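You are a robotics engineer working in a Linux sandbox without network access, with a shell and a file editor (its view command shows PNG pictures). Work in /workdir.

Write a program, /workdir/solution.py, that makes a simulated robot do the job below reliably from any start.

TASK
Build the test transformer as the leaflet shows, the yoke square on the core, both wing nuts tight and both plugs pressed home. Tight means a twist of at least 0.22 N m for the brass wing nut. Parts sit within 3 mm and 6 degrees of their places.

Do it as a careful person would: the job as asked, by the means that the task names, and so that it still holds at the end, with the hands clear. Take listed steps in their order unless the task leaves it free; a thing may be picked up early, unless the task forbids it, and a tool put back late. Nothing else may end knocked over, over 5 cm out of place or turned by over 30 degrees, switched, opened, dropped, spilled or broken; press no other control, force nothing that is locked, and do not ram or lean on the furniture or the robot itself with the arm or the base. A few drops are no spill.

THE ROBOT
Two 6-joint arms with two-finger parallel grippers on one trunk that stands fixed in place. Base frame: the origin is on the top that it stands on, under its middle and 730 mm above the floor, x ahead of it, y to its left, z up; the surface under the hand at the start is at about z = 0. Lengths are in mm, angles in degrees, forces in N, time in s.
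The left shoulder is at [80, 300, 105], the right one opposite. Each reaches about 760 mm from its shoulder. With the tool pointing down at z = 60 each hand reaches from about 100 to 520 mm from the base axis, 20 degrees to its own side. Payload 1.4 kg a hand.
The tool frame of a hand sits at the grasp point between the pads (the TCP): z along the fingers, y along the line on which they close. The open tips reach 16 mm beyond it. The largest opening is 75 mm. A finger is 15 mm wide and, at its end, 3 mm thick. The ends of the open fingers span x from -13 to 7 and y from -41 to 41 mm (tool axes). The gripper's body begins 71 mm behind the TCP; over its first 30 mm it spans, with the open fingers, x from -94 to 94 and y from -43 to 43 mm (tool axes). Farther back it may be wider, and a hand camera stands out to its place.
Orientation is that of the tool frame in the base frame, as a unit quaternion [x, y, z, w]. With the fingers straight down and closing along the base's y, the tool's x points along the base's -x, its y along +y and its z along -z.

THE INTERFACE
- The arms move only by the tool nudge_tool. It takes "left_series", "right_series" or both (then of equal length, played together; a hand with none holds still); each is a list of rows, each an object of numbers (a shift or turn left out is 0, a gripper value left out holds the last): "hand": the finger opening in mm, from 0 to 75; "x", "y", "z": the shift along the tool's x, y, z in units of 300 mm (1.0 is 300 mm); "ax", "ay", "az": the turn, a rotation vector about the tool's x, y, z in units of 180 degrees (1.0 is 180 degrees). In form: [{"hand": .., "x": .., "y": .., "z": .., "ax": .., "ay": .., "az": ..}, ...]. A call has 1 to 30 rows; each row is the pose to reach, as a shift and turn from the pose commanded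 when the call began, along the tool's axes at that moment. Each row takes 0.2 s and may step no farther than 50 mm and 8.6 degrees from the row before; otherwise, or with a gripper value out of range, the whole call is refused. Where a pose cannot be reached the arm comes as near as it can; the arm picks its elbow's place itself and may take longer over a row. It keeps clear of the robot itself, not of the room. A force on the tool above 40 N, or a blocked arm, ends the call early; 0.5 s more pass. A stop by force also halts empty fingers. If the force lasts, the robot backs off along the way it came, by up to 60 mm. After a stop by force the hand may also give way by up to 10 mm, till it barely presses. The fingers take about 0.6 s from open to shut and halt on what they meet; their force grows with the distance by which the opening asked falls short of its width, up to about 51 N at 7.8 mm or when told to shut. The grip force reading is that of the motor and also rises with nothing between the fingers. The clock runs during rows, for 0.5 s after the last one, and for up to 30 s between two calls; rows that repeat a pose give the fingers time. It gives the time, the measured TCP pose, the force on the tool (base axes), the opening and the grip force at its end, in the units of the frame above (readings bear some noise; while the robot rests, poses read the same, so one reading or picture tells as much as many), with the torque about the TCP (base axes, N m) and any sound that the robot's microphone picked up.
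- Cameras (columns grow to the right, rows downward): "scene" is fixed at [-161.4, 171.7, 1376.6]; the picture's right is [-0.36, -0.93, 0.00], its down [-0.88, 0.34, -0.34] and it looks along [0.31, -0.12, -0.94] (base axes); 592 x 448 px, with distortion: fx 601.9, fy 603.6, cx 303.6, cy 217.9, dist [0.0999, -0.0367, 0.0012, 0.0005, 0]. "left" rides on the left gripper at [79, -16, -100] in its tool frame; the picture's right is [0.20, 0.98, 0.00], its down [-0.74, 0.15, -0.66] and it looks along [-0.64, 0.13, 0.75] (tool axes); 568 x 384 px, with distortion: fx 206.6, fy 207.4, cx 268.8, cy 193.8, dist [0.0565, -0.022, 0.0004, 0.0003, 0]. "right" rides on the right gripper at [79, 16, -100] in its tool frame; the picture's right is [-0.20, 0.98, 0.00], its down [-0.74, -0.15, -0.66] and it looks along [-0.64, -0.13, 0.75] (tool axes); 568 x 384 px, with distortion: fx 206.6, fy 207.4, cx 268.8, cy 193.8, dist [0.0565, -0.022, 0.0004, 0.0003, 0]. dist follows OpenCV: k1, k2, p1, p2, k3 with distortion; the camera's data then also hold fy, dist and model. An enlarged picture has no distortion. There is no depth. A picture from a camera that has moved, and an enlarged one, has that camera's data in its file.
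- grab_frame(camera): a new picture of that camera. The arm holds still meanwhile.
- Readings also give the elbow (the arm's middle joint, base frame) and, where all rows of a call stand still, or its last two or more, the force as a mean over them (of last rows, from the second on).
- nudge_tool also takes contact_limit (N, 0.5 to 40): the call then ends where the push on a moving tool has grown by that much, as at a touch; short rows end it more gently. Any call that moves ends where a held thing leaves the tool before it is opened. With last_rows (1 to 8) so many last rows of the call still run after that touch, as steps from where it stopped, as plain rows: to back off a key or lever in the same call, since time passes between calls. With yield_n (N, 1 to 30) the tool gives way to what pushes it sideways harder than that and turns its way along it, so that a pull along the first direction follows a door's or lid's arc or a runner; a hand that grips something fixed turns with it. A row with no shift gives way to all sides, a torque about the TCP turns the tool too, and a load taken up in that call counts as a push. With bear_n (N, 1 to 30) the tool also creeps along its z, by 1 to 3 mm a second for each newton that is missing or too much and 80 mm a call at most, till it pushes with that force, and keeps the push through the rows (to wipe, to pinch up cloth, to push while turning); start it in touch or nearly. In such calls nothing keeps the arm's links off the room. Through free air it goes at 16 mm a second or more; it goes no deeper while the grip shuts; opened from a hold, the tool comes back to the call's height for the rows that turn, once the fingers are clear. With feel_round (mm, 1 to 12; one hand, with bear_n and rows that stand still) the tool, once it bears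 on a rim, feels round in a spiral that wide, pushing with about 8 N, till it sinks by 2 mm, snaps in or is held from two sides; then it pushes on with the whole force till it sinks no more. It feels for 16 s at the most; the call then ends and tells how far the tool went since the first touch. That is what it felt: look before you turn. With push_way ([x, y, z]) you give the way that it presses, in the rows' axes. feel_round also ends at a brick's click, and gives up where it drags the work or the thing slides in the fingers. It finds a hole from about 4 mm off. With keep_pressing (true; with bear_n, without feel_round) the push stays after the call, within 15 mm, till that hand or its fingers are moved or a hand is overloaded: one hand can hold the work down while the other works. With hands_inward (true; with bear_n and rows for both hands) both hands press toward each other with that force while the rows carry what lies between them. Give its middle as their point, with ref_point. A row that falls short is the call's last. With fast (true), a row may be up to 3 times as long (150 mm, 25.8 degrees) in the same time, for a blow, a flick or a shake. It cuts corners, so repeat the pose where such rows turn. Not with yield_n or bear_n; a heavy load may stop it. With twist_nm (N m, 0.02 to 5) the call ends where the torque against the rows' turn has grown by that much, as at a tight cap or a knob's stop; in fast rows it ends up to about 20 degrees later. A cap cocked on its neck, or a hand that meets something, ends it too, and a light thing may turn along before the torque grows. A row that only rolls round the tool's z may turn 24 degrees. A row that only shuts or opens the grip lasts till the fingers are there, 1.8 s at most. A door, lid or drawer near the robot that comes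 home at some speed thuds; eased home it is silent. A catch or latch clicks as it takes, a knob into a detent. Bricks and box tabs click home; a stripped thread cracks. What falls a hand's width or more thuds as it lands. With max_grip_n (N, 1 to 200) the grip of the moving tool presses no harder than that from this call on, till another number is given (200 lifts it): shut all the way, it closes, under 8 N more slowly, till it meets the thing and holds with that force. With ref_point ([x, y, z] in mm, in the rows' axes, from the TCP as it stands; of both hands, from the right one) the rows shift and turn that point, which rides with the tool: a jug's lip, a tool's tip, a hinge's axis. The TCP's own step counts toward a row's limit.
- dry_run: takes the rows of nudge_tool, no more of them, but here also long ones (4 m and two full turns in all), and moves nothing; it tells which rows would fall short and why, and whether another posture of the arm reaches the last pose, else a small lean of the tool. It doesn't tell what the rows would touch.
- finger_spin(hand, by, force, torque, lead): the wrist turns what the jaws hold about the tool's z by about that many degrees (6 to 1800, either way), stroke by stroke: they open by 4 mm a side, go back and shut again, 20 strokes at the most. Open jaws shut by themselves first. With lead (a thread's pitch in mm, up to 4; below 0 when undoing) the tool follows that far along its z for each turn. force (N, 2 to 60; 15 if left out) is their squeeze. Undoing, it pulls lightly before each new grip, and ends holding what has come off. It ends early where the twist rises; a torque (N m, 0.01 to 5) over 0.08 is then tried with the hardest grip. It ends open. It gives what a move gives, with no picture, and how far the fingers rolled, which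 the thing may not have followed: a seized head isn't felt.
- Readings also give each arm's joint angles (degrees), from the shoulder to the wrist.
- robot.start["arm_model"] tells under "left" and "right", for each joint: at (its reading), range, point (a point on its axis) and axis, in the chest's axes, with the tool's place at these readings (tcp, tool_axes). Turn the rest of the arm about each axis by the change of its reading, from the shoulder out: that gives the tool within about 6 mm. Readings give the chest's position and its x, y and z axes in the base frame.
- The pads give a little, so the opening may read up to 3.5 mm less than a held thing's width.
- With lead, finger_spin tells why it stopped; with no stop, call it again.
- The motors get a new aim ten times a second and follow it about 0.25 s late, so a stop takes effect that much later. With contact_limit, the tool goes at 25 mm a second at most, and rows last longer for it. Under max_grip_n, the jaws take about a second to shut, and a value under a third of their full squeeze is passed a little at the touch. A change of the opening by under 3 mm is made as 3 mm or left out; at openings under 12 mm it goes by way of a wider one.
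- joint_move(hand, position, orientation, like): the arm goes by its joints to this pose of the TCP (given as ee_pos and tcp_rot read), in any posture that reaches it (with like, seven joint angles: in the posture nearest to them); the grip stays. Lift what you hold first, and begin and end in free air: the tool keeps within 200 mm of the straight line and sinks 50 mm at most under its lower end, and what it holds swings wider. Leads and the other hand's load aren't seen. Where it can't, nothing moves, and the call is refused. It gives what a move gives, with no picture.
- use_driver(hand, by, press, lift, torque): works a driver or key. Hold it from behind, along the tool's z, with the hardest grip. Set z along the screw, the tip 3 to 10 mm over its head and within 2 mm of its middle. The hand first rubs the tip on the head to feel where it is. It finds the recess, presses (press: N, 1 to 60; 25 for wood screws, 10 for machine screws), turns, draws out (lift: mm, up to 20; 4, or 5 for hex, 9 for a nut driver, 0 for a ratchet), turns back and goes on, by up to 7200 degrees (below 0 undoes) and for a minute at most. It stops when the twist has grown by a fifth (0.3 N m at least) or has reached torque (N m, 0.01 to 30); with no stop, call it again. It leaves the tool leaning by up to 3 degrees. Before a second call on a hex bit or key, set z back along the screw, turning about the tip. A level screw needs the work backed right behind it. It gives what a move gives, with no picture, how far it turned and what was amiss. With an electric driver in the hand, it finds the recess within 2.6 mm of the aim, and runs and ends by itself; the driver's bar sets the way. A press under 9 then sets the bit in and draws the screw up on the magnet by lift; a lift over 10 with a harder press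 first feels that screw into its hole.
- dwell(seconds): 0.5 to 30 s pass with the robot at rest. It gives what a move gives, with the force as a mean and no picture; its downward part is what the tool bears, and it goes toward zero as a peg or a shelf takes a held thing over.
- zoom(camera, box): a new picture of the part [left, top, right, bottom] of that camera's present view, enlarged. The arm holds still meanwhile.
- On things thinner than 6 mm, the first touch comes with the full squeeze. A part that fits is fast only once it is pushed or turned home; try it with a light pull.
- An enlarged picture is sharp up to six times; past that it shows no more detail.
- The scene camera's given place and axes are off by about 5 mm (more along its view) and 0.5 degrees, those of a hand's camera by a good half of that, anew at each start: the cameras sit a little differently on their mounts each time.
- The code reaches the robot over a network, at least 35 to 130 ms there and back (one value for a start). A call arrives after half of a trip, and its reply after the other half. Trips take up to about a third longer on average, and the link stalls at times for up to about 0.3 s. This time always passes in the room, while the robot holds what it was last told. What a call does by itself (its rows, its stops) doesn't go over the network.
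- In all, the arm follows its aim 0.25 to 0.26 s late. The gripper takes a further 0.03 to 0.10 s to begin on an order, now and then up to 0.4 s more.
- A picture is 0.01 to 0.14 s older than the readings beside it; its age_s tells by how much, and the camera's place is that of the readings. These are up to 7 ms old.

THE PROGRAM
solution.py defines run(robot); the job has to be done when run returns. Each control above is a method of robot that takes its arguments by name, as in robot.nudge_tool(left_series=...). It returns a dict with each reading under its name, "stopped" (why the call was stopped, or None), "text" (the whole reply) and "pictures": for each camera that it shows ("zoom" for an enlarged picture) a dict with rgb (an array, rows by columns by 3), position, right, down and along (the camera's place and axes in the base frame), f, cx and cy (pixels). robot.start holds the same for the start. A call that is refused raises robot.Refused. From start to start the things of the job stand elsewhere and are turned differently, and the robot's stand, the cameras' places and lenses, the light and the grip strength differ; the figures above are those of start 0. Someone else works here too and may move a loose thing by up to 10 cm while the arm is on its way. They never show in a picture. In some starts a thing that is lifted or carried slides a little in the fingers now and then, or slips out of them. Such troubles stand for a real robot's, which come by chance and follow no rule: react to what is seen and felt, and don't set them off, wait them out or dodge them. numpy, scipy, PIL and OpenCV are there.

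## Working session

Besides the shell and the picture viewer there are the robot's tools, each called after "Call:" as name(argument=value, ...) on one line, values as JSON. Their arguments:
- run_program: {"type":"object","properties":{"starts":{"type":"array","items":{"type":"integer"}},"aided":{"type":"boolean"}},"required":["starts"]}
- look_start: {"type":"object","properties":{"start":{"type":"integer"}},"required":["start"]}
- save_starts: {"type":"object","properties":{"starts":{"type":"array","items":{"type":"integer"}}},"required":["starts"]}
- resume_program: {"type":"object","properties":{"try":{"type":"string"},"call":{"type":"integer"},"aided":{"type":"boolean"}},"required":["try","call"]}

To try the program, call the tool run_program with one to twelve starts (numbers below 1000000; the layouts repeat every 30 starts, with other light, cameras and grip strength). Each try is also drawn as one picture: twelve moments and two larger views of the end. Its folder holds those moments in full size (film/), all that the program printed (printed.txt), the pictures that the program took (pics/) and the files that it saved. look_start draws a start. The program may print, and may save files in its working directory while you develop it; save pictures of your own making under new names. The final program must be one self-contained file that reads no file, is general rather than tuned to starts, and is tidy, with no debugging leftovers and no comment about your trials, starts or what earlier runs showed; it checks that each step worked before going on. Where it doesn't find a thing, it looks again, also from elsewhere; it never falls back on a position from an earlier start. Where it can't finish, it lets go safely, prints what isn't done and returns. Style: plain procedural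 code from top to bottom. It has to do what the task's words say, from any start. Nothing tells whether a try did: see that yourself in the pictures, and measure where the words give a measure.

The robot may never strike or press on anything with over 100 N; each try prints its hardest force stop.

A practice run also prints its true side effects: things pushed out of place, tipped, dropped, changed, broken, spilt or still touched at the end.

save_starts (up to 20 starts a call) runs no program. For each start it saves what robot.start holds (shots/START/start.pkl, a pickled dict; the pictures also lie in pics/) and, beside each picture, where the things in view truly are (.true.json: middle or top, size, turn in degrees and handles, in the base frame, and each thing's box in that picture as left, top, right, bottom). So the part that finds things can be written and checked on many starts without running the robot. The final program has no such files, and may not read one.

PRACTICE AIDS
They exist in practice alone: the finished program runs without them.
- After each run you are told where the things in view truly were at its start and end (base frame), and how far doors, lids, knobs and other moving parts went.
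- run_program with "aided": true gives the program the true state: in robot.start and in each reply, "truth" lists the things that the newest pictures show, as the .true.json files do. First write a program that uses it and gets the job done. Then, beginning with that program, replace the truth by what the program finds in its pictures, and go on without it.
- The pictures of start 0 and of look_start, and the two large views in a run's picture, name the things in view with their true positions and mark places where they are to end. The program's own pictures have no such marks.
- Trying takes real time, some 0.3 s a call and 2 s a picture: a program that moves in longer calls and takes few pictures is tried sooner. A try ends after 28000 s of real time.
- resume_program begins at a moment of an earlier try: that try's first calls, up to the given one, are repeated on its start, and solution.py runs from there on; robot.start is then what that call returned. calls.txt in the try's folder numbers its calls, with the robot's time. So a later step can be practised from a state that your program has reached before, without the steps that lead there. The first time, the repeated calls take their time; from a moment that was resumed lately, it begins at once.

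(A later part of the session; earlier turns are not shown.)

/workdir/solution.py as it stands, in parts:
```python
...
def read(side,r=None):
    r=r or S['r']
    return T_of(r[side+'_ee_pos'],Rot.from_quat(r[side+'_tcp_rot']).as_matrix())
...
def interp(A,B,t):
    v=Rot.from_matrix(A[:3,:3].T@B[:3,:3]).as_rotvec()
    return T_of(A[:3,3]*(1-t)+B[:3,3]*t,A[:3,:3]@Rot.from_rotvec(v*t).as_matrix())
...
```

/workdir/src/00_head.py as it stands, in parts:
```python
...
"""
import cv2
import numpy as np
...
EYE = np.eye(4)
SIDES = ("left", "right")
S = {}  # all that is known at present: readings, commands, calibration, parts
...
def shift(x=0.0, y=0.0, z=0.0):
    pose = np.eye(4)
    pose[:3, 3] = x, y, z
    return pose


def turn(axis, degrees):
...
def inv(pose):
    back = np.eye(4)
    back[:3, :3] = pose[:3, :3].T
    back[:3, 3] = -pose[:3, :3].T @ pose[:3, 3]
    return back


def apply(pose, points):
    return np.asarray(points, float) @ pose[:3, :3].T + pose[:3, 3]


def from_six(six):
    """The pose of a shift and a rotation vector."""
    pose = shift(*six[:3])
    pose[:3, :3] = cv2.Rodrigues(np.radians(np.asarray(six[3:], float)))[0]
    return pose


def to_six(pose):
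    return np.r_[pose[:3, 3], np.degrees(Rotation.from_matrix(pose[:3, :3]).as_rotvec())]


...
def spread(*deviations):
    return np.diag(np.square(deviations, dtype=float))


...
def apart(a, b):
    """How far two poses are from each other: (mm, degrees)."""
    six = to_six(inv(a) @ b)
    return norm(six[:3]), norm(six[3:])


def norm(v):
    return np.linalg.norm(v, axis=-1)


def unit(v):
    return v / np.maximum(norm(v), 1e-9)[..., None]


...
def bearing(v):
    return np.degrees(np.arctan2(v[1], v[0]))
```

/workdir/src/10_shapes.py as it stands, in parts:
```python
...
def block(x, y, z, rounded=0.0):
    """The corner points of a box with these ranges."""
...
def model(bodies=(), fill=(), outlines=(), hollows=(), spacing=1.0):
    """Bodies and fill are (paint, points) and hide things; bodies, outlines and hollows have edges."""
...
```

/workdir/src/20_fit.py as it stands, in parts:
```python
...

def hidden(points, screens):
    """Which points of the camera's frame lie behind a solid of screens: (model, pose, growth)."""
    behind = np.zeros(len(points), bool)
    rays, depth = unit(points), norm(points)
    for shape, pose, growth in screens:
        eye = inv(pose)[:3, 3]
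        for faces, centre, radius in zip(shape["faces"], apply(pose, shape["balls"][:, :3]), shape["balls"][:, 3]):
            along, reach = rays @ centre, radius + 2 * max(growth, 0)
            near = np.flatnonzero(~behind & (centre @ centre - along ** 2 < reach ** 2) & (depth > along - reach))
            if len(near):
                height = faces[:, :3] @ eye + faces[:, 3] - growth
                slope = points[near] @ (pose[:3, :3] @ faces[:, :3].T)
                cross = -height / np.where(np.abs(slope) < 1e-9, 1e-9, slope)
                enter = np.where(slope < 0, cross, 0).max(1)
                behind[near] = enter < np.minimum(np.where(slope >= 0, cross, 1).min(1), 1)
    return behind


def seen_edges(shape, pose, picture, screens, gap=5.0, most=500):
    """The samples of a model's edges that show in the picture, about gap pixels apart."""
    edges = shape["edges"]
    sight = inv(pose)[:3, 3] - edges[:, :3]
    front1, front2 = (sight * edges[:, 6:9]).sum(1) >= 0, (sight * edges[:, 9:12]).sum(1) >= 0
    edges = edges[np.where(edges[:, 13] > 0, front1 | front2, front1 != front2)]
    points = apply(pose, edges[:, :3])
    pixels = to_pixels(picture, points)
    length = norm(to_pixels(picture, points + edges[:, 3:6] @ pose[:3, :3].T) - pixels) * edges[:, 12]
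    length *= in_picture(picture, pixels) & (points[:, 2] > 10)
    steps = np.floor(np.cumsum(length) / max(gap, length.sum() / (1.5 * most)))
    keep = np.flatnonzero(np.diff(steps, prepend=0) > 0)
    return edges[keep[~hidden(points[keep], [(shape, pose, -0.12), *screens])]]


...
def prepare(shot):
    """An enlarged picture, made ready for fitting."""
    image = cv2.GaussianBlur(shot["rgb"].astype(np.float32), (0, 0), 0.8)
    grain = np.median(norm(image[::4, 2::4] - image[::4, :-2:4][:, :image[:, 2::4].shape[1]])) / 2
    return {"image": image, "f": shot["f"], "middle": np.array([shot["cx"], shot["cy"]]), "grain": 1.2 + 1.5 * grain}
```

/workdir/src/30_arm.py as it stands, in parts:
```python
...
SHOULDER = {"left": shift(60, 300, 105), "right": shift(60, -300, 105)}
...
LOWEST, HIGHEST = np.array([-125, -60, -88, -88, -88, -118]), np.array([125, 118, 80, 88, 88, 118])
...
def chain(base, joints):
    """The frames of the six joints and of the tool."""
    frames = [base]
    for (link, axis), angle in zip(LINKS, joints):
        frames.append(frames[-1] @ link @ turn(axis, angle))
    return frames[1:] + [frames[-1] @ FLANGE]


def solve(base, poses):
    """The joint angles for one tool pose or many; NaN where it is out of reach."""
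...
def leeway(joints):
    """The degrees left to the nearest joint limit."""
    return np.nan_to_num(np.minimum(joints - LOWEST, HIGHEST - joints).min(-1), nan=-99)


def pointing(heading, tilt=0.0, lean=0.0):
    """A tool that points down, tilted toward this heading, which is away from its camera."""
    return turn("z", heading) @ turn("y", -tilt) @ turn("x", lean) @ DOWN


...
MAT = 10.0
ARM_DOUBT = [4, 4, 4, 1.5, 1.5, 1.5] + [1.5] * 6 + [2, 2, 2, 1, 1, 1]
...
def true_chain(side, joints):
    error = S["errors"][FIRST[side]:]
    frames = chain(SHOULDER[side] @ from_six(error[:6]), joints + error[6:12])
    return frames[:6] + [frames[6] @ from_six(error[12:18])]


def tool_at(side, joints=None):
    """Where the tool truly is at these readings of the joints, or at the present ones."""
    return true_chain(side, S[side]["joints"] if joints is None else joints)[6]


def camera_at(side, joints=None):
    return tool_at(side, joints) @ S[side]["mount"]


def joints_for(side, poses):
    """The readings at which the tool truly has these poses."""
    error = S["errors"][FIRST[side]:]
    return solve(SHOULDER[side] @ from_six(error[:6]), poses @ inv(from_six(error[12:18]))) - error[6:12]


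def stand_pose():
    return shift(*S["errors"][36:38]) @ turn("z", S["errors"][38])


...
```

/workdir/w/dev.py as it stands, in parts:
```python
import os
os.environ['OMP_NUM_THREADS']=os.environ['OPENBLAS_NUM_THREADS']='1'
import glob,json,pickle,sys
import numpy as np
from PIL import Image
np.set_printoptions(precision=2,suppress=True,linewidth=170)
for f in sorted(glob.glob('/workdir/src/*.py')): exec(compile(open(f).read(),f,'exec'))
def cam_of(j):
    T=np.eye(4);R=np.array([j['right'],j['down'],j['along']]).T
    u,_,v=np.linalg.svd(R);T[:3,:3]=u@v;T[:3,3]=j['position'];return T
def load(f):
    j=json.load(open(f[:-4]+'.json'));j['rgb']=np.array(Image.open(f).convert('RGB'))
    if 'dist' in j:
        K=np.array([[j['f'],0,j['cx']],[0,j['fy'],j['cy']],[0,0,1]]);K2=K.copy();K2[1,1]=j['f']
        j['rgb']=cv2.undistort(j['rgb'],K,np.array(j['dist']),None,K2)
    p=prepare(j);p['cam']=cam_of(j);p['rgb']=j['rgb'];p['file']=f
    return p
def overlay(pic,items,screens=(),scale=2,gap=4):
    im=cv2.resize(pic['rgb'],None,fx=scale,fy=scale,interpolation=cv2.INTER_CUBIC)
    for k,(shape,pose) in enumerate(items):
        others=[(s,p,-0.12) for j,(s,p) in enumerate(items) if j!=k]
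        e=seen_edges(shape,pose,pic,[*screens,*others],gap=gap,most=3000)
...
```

```bash
cd /workdir && sed -i 's/^ARM_DOUBT = .*/ARM_DOUBT = [7, 4, 3, 0.5, 0.9, 0.5] + [0.5, 0.7, 0.7, 2.5, 2, 2] + [2, 2, 2, 0.4, 0.4, 0.4]/' src/30_arm.py && python3 - <<'EOF'
s=open('/workdir/src/20_fit.py').read()
a=s.index('def hidden(');b=s.index('def seen_edges')
s=s[:a]+'''def cast(points, shape, pose, growth=0.0):
    """Follows the rays to points of the camera's frame: the share of the way to the first solid, and which."""
    shares, hits = np.full(len(points), np.inf), np.full(len(points), -1)
    rays, eye = unit(points), inv(pose)[:3, 3]
    for k, (centre, radius) in enumerate(zip(apply(pose, shape["middles"]), norm(shape["halves"] + growth))):
        near = np.flatnonzero(centre @ centre - (rays @ centre) ** 2 < radius ** 2)
        if len(near):
            faces = shape["faces"][k]
            slope = points[near] @ (pose[:3, :3] @ faces[:, :3].T)
            cross = (growth - faces[:, :3] @ eye - faces[:, 3]) / np.where(np.abs(slope) < 1e-9, 1e-9, slope)
            enter = np.where(slope < 0, cross, 0).max(1)
            first = enter < np.minimum(np.where(slope >= 0, cross, np.inf).min(1), shares[near])
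            shares[near[first]], hits[near[first]] = enter[first], k
    return shares, hits


def hidden(points, screens):
    """Which points of the camera's frame lie behind one of the screens: (model, pose, growth)."""
    behind = np.zeros(len(points), bool)
    for shape, pose, growth in screens:
        behind |= cast(points, shape, pose, growth)[0] < 1
    return behind


'''+s[b:]
open('/workdir/src/20_fit.py','w').write(s)
EOF
cat > src/40_room.py <<'EOF'
# ---------------------------------------------------------------- keeping clear of things

# A finger from its tip on: z, the x of its back edge, its thickness.
FINGER = np.array([(16, -5, 3), (-12, -29, 9.5), (-32, -49, 16), (-45, -75, 21), (-52, -93, 23), (-60, -93, 24)])
# Round the stand: the table, the board, and the strip behind it with the basket and the leaflet.
ROOM = model(fill=[("any", block((-900, 900), (-900, 900), (-90, 0))), ("any", block((-145, 185), (-440, 440), (-90, MAT))),
                   ("any", block((192, 900), (-900, 900), (0, 160))), ("any", block((270, 900), (-900, 900), (0, 280)))])
TRUNK = model(fill=[("any", block((-45, 45), (-45, 45), (0, 800)))]
              + [("any", block((15, 105), (y - 50, y + 50), (0, 150))) for y in (-300, 300)])
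FOREARM = model(fill=[("any", block((-40, 290), (-45, 45), (-40, 110)))])
WRIST = model(fill=[("any", block((-95, 100), (-65, 65), (-250, 16)))])


@lru_cache(maxsize=None)
def hand_model(opening):
    """The hand as it hides things from its camera."""
    solids = [block((-94, 10), (-43, 43), (-85, -57))]
    for s in (1, -1):
        for rows in zip(FINGER, FINGER[1:]):
            solids.append(np.array([(x, s * (opening / 2 + y), z) for z, back, thick in rows
                                    for x in (back, 6.5) for y in (0, thick)]))
    return model(fill=[("any", p) for p in solids])


@lru_cache(maxsize=None)
def hand_balls(side, opening):
    """Balls (x, y, z, radius) that cover the hand, with more to spare the farther they are from the tips."""
    balls = []
    for z in (16, 13, 9, 4, -2, -9, -17, -26, -35, -44, -52, -60):
        back, thick = (np.interp(-z, -FINGER[:, 0], FINGER[:, k]) for k in (1, 2))
        spare = 0.04 * (16 - z)
        balls += [(x, s * (opening / 2 + y), z, spare) for s in (1, -1) for y in (spare, thick)
                  for x in np.linspace(back, 6, 3 + int((16 - z) / 9))]
    balls += [(x, y, -71, 17) for x in np.linspace(-80, -4, 6) for y in np.linspace(-30, 30, 5)]
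    balls += [(-44, 0, z, 36) for z in (-100, -125, -150)]
    camera = np.array([86, -18 if side == "left" else 18, -107])
    balls += [(*p, 11) for p in np.linspace((-15, 0, -125), camera, 10)] + [(*camera, 24)]
    return np.array(balls, float)


def held_balls(shape, grip):
    """Points on a held part, in the tool's frame."""
    edges = shape["edges"]
    points = edges[::max(1, len(edges) // 150), :3]
    return np.c_[apply(grip, points), np.zeros(len(points))]


def arm_balls(side, joints):
    frames = true_chain(side, joints)
    points = [frames[k][:3, 3] for k in (3, 4, 5)] + list(apply(frames[2], [(x, 0, 40) for x in (0, 60, 120, 180)]))
    return np.c_[points, np.full(len(points), 48.0)]


def obstacles(side, without=()):
    """All that an arm has to keep clear of: (model, the inverse of its pose)."""
    other = true_chain(other_side(side), S[other_side(side)]["joints"])
    found = [(ROOM, stand_pose()), (SHAPES["stand"], stand_pose()), (FOREARM, other[2]), (WRIST, other[6])]
    found += [(part["shape"], part["pose"]) for name, part in S["parts"].items()
              if part["pose"] is not None and name not in without]
    return [(shape, inv(pose)) for shape, pose in found]


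def other_side(side):
    return "right" if side == "left" else "left"


def gap(balls, pose, things, most=25.0):
    """The least distance between balls in the frame of a pose and these obstacles."""
    for shape, back in things:
        points = apply(back @ pose, balls[:, :3])
        reach = (balls[:, 3] + max(most, 0))[:, None]
        near = ((points > shape["corners"][0] - reach) & (points < shape["corners"][-1] + reach)).all(1)
        if near.any():
            beyond = np.abs(points[near, None] - shape["middles"]) - shape["halves"]
            distance = norm(np.maximum(beyond, 0)) + np.minimum(beyond.max(-1), 0)
            most = min(most, (distance.min(1) - balls[near, 3]).min())
    return most


def arm_gap(side, joints, balls, things):
    links = arm_balls(side, joints)
    return min(gap(balls, tool_at(side, joints), things), gap(links, EYE, things), gap(links[:3], EYE, [(TRUNK, EYE)]))


def moving_balls(side, opening=None):
    """The hand with what it holds."""
    arm = S[side]
    balls = hand_balls(side, round(arm["opening"] if opening is None else opening))
    if arm["holds"]:
        balls = np.vstack([balls, held_balls(S["parts"][arm["holds"]]["shape"], arm["grip"])])
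    return balls


def strides(a, b, millimetres, degrees):
    """How many steps of that size the tool needs between two sets of joint angles."""
    poses = [chain(EYE, q)[6] for q in np.linspace(a, b, 7)]
    return 6 * max((np.array(apart(p, q)) / (millimetres, degrees)).max() for p, q in zip(poses, poses[1:]))


def find_way(side, goal, opening=None):
    """Joint angles to pass on a free way to the goal: straight, or raised and drawn in as little as will do."""
    start, balls, things = S[side]["joints"], moving_balls(side, opening), obstacles(side)
    spare = [min(12, arm_gap(side, q, balls, things) - 1.5) for q in (start, goal)]
    known = {}

    def free(a, b):
        if (key := (*a, *b)) not in known:
            count = int(strides(a, b, 14, 5)) + 2
            first, last = (s if q is end else 12 for s, q, end in zip(spare, (a, b), (start, goal)))
            known[key] = all(arm_gap(side, a + (b - a) * k / count, balls, things)
                             >= min(12, first + 2 * k - 2, last + 2 * (count - k) - 2)
                             for k in sorted(range(1, count + 1), key=lambda k: k % 4))
        return known[key]

    detours = [(0, 0), (7, 0), (14, 0), (14, 8), (22, 0), (24, 14), (32, 0), (36, 14), (45, 5)]
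    for pair in sorted(((a, b) for a in detours for b in detours), key=lambda pair: np.sum(pair)):
        vias = [np.clip(q + (0, -up, inward, 0, 0, 0), LOWEST, HIGHEST)
                for q, (up, inward) in zip((start, goal), pair) if up]
        way = [start, *vias, goal]
        if all(free(a, b) for a, b in zip(way, way[1:])):
            return way[1:]
    return None


EOF
cat > src/50_move.py <<'EOF'
# ---------------------------------------------------------------- moving

def note_readings(reply):
    for side in SIDES:
        pose = shift(*reply[side + "_ee_pos"])
        pose[:3, :3] = Rotation.from_quat(reply[side + "_tcp_rot"]).as_matrix()
        S[side].update(joints=solve(SHOULDER[side], pose), reading=pose, width=reply[side + "_grip_width"],
                       force=np.array(reply[side + "_ft_force"]), moment=np.array(reply[side + "_moment"]))


def send(side, aims, opening=None, **options):
    """Plays joint aims as rows. Tells why the robot stopped early, if it did."""
    arm = S[side]
    if opening is not None:
        arm["opening"] = opening
    for first in range(0, len(aims), 30):
        back, rows = inv(chain(SHOULDER[side], arm["aim"])[6]), []
        for aim in aims[first:first + 30]:
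            six = to_six(back @ chain(SHOULDER[side], aim)[6]) / (300, 300, 300, 180, 180, 180)
            rows.append(dict(zip(("x", "y", "z", "ax", "ay", "az"), six.tolist())))
            if opening is not None:
                rows[-1]["hand"] = float(opening)
        reply = S["robot"].nudge_tool(**{side + "_series": rows}, **options)
        note_readings(reply)
        arm["aim"] = arm["joints"] if reply["stopped"] else aim
        if reply["stopped"]:
            return reply["stopped"]
    return None


def rows_along(way, millimetres=44.0, degrees=7.8):
    """Joint aims along a way, in steps no longer than that, which begin and end gently."""
    aims, legs = [], list(zip(way, way[1:]))
    for k, (a, b) in enumerate(legs):
        length = strides(a, b, millimetres, degrees)
        head, tail = [0.5] * (k == 0), [0.5, 0.15] * (k == len(legs) - 1)
        steps = np.array(head + [1.0] * max(int(np.ceil(length - sum(head + tail))), not head + tail) + tail)
        aims += [a + (b - a) * share for share in np.cumsum(steps) / steps.sum()]
    return aims


def travel(side, goal, opening=None):
    """Takes the arm round all that is known to the goal's joint angles. Tells whether it got there."""
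    arm = S[side]
    way = find_way(side, goal, opening)
    if way is None:
        return False
    pace = 32.0 if arm["holds"] else 44.0
    return not send(side, rows_along([arm["aim"], *way], pace) + [goal], opening)


EOF
cat > src/60_look.py <<'EOF'
# ---------------------------------------------------------------- taking pictures

def camera_pose(shot):
    pose = shift(*shot["position"])
    pose[:3, :3] = Rotation.from_matrix(np.array([shot["right"], shot["down"], shot["along"]]).T).as_matrix()
    return pose


def enlarge(side, points):
    """An enlarged picture that shows these points of the camera's frame."""
    lens = S[side]["lens"]
    size = np.array(lens["rgb"].shape[1::-1])
    flat = points[:, :2] / np.maximum(points[:, 2:], 10)
    flat *= 1 + lens["dist"][0] * np.minimum(norm(flat), 1)[:, None] ** 2 * 0.7
    pixels = np.clip(flat * lens["f"] + (lens["cx"], lens["cy"]), 0, size)
    half = size / 2 * np.clip((np.ptp(pixels, axis=0) / size).max(), 1 / 6, 1)
    middle = np.clip((pixels.min(0) + pixels.max(0)) / 2, half, size - half)
    box = np.round(np.r_[middle - half, middle + half]).astype(int).tolist()
    shot = S["robot"].zoom(camera=side, box=box)["pictures"]["zoom"]
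    S[side]["joints"] = solve(SHOULDER[side], camera_pose(shot) @ inv(S[side]["read mount"]))
    return prepare(shot)


def around(centre, radius):
    """Points round a place, for framing it."""
    return centre + radius * np.vstack([np.eye(3), -np.eye(3)])


def screens_for(side, without=()):
    """What may hide things from a hand's camera, in its frame."""
    arm, back = S[side], inv(camera_at(side))
    screens = [(hand_model(round(arm["width"])), inv(arm["mount"]), 1.5)]
    screens += [(part["shape"], back @ part["pose"], 0.3) for name, part in S["parts"].items()
                if part["pose"] is not None and name not in without]
    if arm["holds"] and arm["holds"] not in without:
        screens.append((S["parts"][arm["holds"]]["shape"], inv(arm["mount"]) @ arm["grip"], 0.7))
    if "stand" not in without:
        screens.append((SHAPES["stand"], back @ stand_pose(), 0.3))
    return screens


def viewpoints(side, target, distances, way=(0, 0, -1)):
    """Joint angles from which the camera has the target clear of the fingers, best first.

    Best is to look along the given way from the first distance, with little travel.
    """
    arm = S[side]
    heading = bearing(target - SHOULDER[side][:3, 3])
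    turns = np.array([pointing(heading + h, t) for h in range(-120, 121, 20) for t in range(-30, 61, 6)])
    poses, costs = [], []
    for rank, distance in enumerate(distances):
        for above in (16, 23, 30):
            sight = turn("x", above)[:3, 2] * distance
            tools = turns.copy()
            tools[:, :3, 3] = target - turns[:, :3, :3] @ apply(arm["mount"], sight)
            slant = np.degrees(np.arccos(np.clip(turns[:, :3, :3] @ arm["mount"][:3, :3] @ unit(sight) @ way, -1, 1)))
            poses.append(tools)
            costs.append(np.maximum(slant, 12) + 8 * rank)
    joints = joints_for(side, np.vstack(poses))
    costs = np.concatenate(costs) + 0.15 * np.abs(joints - arm["joints"]).max(1)
    balls, things = moving_balls(side), obstacles(side)
    usable = np.flatnonzero(leeway(joints) > 1)
    for k in usable[np.argsort(costs[usable])]:
        tool = tool_at(side, joints[k])
        if apply(tool, balls[:, :3])[:, 2].min() > S["headroom"] and arm_gap(side, joints[k], balls, things) > 18:
            yield joints[k]


def go_and_see(side, target, distances, way=(0, 0, -1)):
    """Brings the camera to where it sees the target well."""
    for _, joints in zip(range(4), viewpoints(side, np.asarray(target, float), distances, way)):
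        if travel(side, joints):
            return True
    return False


def begin(robot):
    S.clear()
    S.update(robot=robot, errors=np.r_[np.zeros(36), 320, 0, 0], sightings=[], parts={}, headroom=180,
             left={}, right={})
    S["error doubt"] = spread(*ARM_DOUBT, *ARM_DOUBT, 60, 80, 10)
    note_readings(robot.start)
    for side in SIDES:
        arm, lens = S[side], robot.start["pictures"][side]
        mount = inv(arm["reading"]) @ camera_pose(lens)
        arm.update({"aim": arm["joints"], "opening": arm["width"], "holds": None, "grip": None, "lens": lens,
                    "read mount": mount, "mount": mount})


EOF
sed -i 's/^import cv2/from functools import lru_cache\n\nimport cv2/' src/00_head.py
cat > w/logger.py <<'EOF'

# ---- development logging
import pickle, time, types, traceback
LOG = []
def logged(robot):
    out = types.SimpleNamespace(start=robot.start, Refused=robot.Refused)
    def wrap_(name):
        def f(**k):
            t = time.time(); c = time.process_time()
            r = getattr(robot, name)(**k)
            LOG.append(dict(name=name, args=k, reply={a: b for a, b in r.items() if a != 'pictures'},
                            pics={c: {a: b for a, b in p.items() if a != 'rgb'} for c, p in r.get('pictures', {}).items()},
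                            real=time.time() - t, cpu=c, aim={s: S[s].get('aim') for s in SIDES if s in S}, tag=S.get('tag')))
            return r
        return f
    for n in ('nudge_tool', 'zoom', 'grab_frame', 'dwell', 'joint_move', 'dry_run', 'finger_spin'):
        setattr(out, n, wrap_(n))
    return out
def save_log():
    pickle.dump(LOG, open('log.pkl', 'wb'))
np.set_printoptions(precision=2, suppress=True, linewidth=170)
EOF
cat > w/e3.py <<'EOF'
def run(robot):
    begin(logged(robot))
    try:
        th={t['name']:t for t in robot.start['truth']}
        red=[t for t in robot.start['truth'] if t['name'] in('clamp bar','insulating plate')][0]
        off=np.array(red['centre'])[:2]-([455,270] if red['name']=='clamp bar' else [280,335])
        S['errors'][36:38]=off+(345,0)
        for side in SIDES:
            S['tag']='fingers'
            enlarge(side,apply(inv(S[side]['mount']),block((-8,8),(-48,48),(-10,20))))
        for side in SIDES:
            s=1 if side=='left' else -1
            S['headroom']=185
            for k,(tg,dist,way) in enumerate([((-20,0,50),(260,230,200),(.4,-.4*s,-.8)),((-20,0,50),(260,230,200),(.7,0,-.7)),((0,0,50),(260,230,200),(0,-.7*s,-.7))]):
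                S['tag']='stand';tg=apply(stand_pose(),tg)
                ok=go_and_see(side,tg,dist,unit(np.array(way)))
                enlarge(side,around(apply(inv(camera_at(side)),tg),150))
                if k==0:
                    S['tag']='fingers'
                    for y in(-39,39): enlarge(side,apply(inv(S[side]['mount']),block((-8,8),(y-5,y+5),(0,20))))
            S['headroom']=95
            for x,y in[(-65,130),(100,130),(100,340),(-65,340)]:
                S['tag']='survey';tg=apply(stand_pose(),(x,s*y,10))
                ok=go_and_see(side,tg,(290,250,215))
                if not ok: print('no view',side,x,y)
                enlarge(side,apply(inv(camera_at(side)),tg+block((-95,95),(-130,130),(0,0))))
            S['tag']='park'
            travel(side,np.array([s*35,-15,-5,85,0,0.]))
    finally: save_log()
EOF
cat > mk.sh <<'EOF'
#!/bin/bash
# mk.sh [experiment.py]: builds solution.py
cd /workdir
if [ -n "$1" ]; then cat src/*.py w/logger.py "$@" > solution.py; else cat src/*.py > solution.py; fi
python3 -m pyflakes solution.py 2>/dev/null | head; python3 -c "import ast;ast.parse(open('solution.py').read())"; wc -l solution.py
EOF
chmod +x mk.sh; ./mk.sh w/e3.py
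cat > w/fake.py <<'EOF'
"""kinematic dry run of solution.py: no pictures"""
import sys,pickle,json,types,time,os
os.environ['OMP_NUM_THREADS']=os.environ['OPENBLAS_NUM_THREADS']='1'
import numpy as np
G={};exec(compile(open('/workdir/solution.py').read(),'solution.py','exec'),G);globals().update(G)
def fake(n):
    st=pickle.load(open(f'/workdir/shots/{n}/start.pkl','rb'));th={}
    for cam in('scene','right','left'):
        for t in json.load(open(f'/workdir/shots/{n}/pics/000_{cam}.true.json'))['things']: th[t['name'],tuple(t['centre'])]=t
    st['truth']=list(th.values());P={}
    for s in SIDES:
        P[s]=shift(*st[s+'_ee_pos']);P[s][:3,:3]=Rotation.from_quat(st[s+'_tcp_rot']).as_matrix()
    T=[0]
    def nudge_tool(**k):
        for s in SIDES:
            if s+'_series' in k:
                A=last=P[s]
                for r in k[s+'_series']:
                    P[s]=A@from_six([r[a]*300 for a in'xyz']+[r['a'+a]*180 for a in'xyz']);d=apart(last,P[s]);assert d[0]<=50 and d[1]<=8.6,d;last=P[s];T[0]+=.2
        T[0]+=.7;r=dict(st,stopped=None,pictures={})
        for s in SIDES: r[s+'_ee_pos']=P[s][:3,3];r[s+'_tcp_rot']=Rotation.from_matrix(P[s][:3,:3]).as_quat()
        return r
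    def zoom(camera,box):
        C=P[camera]@S[camera]['read mount'];print(camera,'t %.1f'%T[0],S.get('tag'),box,C[:3,3].round(),S[camera]['joints'].round())
        return dict(pictures=dict(zoom=dict(rgb=np.zeros((384,568,3),np.uint8),f=400,cx=200,cy=200,position=C[:3,3],right=C[:3,0],down=C[:3,1],along=C[:3,2])))
    return types.SimpleNamespace(start=st,nudge_tool=nudge_tool,zoom=zoom,Refused=Exception)
os.chdir('/tmp')
for n in sys.argv[1:]:
    t=time.time();run(fake(n));print('cpu',time.time()-t)
EOF
python3 w/fake.py 0 20
```

```text
777 solution.py
left t 0.0 fingers [182, 123, 351, 238] [320. 281. 207.] [ -0.  25. -12.  77.  -0.  -0.]
right t 0.0 fingers [185, 122, 355, 236] [ 322. -281.  224.] [  0.  26. -16.  82.  -0.   0.]
left t 3.9 stand [112, 0, 426, 212] [262. 134. 264.] [-44.  13. -17.  73. -10.  23.]
left t 3.9 fingers [159, 134, 254, 198] [262. 134. 264.] [-44.  13. -17.  73. -10.  23.]
left t 3.9 fingers [278, 154, 373, 218] [262. 134. 264.] [-44.  13. -17.  73. -10.  23.]
left t 6.8 stand [112, 0, 426, 212] [177.  12. 264.] [-54.  16. -22.  79.  17. -43.]
left t 10.3 stand [112, 0, 426, 212] [326. 147. 264.] [-40.  21. -30.  81. -17.  44.]
left t 13.4 survey [83, 0, 430, 235] [287. 170. 297.] [-60.   1.   7.  86.  18.  77.]
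left t 15.9 survey [99, 0, 417, 215] [432. 143. 299.] [-43.  21. -19.  84.  18. 102.]
left t 18.0 survey [107, 0, 386, 189] [420. 311. 297.] [-21.  15. -10.  83.  18.  93.]
left t 20.1 survey [83, 0, 419, 227] [267. 379. 297.] [-17. -19.  23.  85.  18.  92.]
right t 29.1 stand [112, 0, 426, 212] [ 261. -134.  263.] [ 44.  12. -17.  72.  10. -23.]
right t 29.1 fingers [164, 152, 258, 216] [ 261. -134.  263.] [ 44.  12. -17.  72.  10. -23.]
right t 29.1 fingers [282, 133, 377, 197] [ 261. -134.  263.] [ 44.  12. -17.  72.  10. -23.]
right t 32.0 stand [112, 0, 426, 212] [177. -12. 263.] [ 54.  15. -21.  78. -17.  43.]
right t 35.5 stand [112, 0, 426, 212] [ 325. -147.  263.] [ 39.  21. -29.  81.  17. -44.]
right t 38.6 survey [108, 0, 455, 235] [ 287. -171.  297.] [ 59.   1.   7.  86. -18. -78.]
right t 41.1 survey [102, 0, 456, 239] [ 432. -152.  299.] [  42.   19.  -12.   77.  -23. -103.]
right t 43.2 survey [152, 0, 431, 189] [ 419. -312.  297.] [ 21.  15. -10.  83. -18. -94.]
right t 45.3 survey [119, 0, 455, 227] [ 267. -380.  297.] [ 17. -19.  23.  85. -18. -93.]
cpu 0.6241452693939209
left t 0.0 fingers [182, 123, 351, 237] [189. 572. 193.] [49. 25. -8. 73.  0. 49.]
right t 0.0 fingers [184, 122, 353, 236] [ 322. -279.  224.] [  0.  26. -16.  82.   0.   1.]
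left t 4.3 stand [112, 0, 426, 212] [236. 219. 263.] [-31.  -3.  -0.  71. -10.  24.]
left t 4.3 fingers [160, 133, 255, 197] [236. 219. 263.] [-31.  -3.  -0.  71. -10.  24.]
left t 4.3 fingers [279, 153, 373, 217] [236. 219. 263.] [-31.  -3.  -0.  71. -10.  24.]
left t 6.8 stand [112, 0, 426, 212] [180. 134. 263.] [-40.  -4.   1.  71.   9. -22.]
left t 9.7 stand [112, 0, 426, 212] [297. 241. 263.] [-27.   6.  -9.  77. -18.  46.]
left t 13.2 survey [79, 0, 435, 240] [266. 250. 299.] [-54. -17.  25.  85.  24.  83.]
left t 15.9 survey [80, 0, 427, 235] [448. 271. 297.] [-25.  15.  -9.  79.  17. 106.]
left t 18.0 survey [138, 0, 399, 176] [428. 406. 298.] [ -5.  20. -16.  84.  18.  95.]
left t 20.3 survey [102, 0, 448, 235] [244. 461. 297.] [ 9. -2. 10. 87. 18. 76.]
right t 28.3 stand [112, 0, 426, 212] [235. -18. 263.] [ 55.  32. -45.  78.   0.  -1.]
right t 28.3 fingers [163, 152, 257, 216] [235. -18. 263.] [ 55.  32. -45.  78.   0.  -1.]
right t 28.3 fingers [281, 133, 375, 197] [235. -18. 263.] [ 55.  32. -45.  78.   0.  -1.]
right t 30.2 stand [112, 0, 426, 212] [200.  20. 263.] [ 58.  34. -47.  81.  -9.  20.]
right t 32.1 stand [112, 0, 426, 212] [251. -15. 263.] [ 54.  37. -52.  82.   0.  -1.]
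right t 36.2 survey [104, 0, 446, 232] [297. -68. 297.] [ 68.  16. -10.  87. -18. -82.]
right t 38.5 survey [99, 0, 452, 239] [410. -41. 298.] [  55.   29.  -22.   78.  -30. -101.]
right t 41.0 survey [144, 0, 433, 195] [ 414. -219.  298.] [ 35.  16. -11.  83. -18. -94.]
right t 43.1 survey [108, 0, 456, 235] [ 286. -281.  297.] [ 42. -18.  23.  84. -18. -93.]
cpu 0.6309084892272949
```

```bash
cd /workdir && python3 - <<'EOF'
s=open('w/e3.py').read()
s=s.replace('''    finally: save_log()''','''        import os
        try: n=int(os.getcwd().split('start')[-1])
        except: n=0
        variant=n%4;side='left' if off[1]>=0 else 'right';s=1 if side=='left' else -1
        base=stand_pose()@shift(-50,42*s,195)@pointing(0,30);rng=np.random.default_rng(n)
        S['tag']='go';travel(side,joints_for(side,base))
        for k in range(9):
            T=shift(*rng.uniform(-1.5,1.5,2))@base;q=joints_for(side,T);up=joints_for(side,shift(0,0,6)@T)-q
            if variant==0:
                b=np.where(joints_for(side,shift(0,0,6)@base)-joints_for(side,base)>-.05,1,-1)*np.maximum(np.abs(up),.9);rows=[q+b*a for a in(1,1,.75,.5,.3,.15,0,0)]
            if variant==1: rows=[q+up*a for a in(1,1,.75,.5,.3,.15,0,0)]
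            if variant==2: rows=[q+np.array([.6,1,-1,1,1,1])*a for a in(.9,.9,-.7,-.7,.5,.5,-.35,-.35,.2,.2,0,0)]
            if variant==3: rows=[q,q]
            S['tag']='v%d set'%variant;send(side,rows)
            c=lambda:enlarge(side,around(apply(inv(camera_at(side)),apply(stand_pose(),(-10,0,60))),130))
            c()
            if k==4:
                S['tag']='v%d dwell'%variant;note_readings(S['robot'].dwell(seconds=1));c()
            if variant<3:
                S['tag']='v%d down'%variant;send(side,[joints_for(side,shift(0,0,-d)@T) for d in(1,2,3,4,5,5)]);c()
    finally: save_log()''')
open('w/e3.py','w').write(s)
EOF
./mk.sh w/e3.py; sed -i 's/return types.SimpleNamespace(start=st,/return types.SimpleNamespace(start=st,dwell=lambda seconds:nudge_tool(),/' w/fake.py; python3 w/fake.py 1 | tail -3; python3 w/fake.py 2 3 4 6 7 10 12 13 17 20 24 | grep -v ' t '
```

```text
797 solution.py
left t 90.9 v0 set [85, 0, 378, 198] [177.  26. 242.] [-53.   7.  -8.  72.  24. -49.]
left t 92.8 v0 down [81, 0, 380, 203] [177.  26. 237.] [-53.   7.  -7.  71.  24. -49.]
cpu 0.7778282165527344
cpu 0.6662368774414062
cpu 0.8056259155273438
cpu 0.8674533367156982
cpu 0.7748937606811523
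cpu 0.7788314819335938
cpu 0.8205749988555908
cpu 0.7565577030181885
cpu 0.7997531890869141
cpu 0.8136742115020752
cpu 0.9398291110992432
cpu 0.7873063087463379
```

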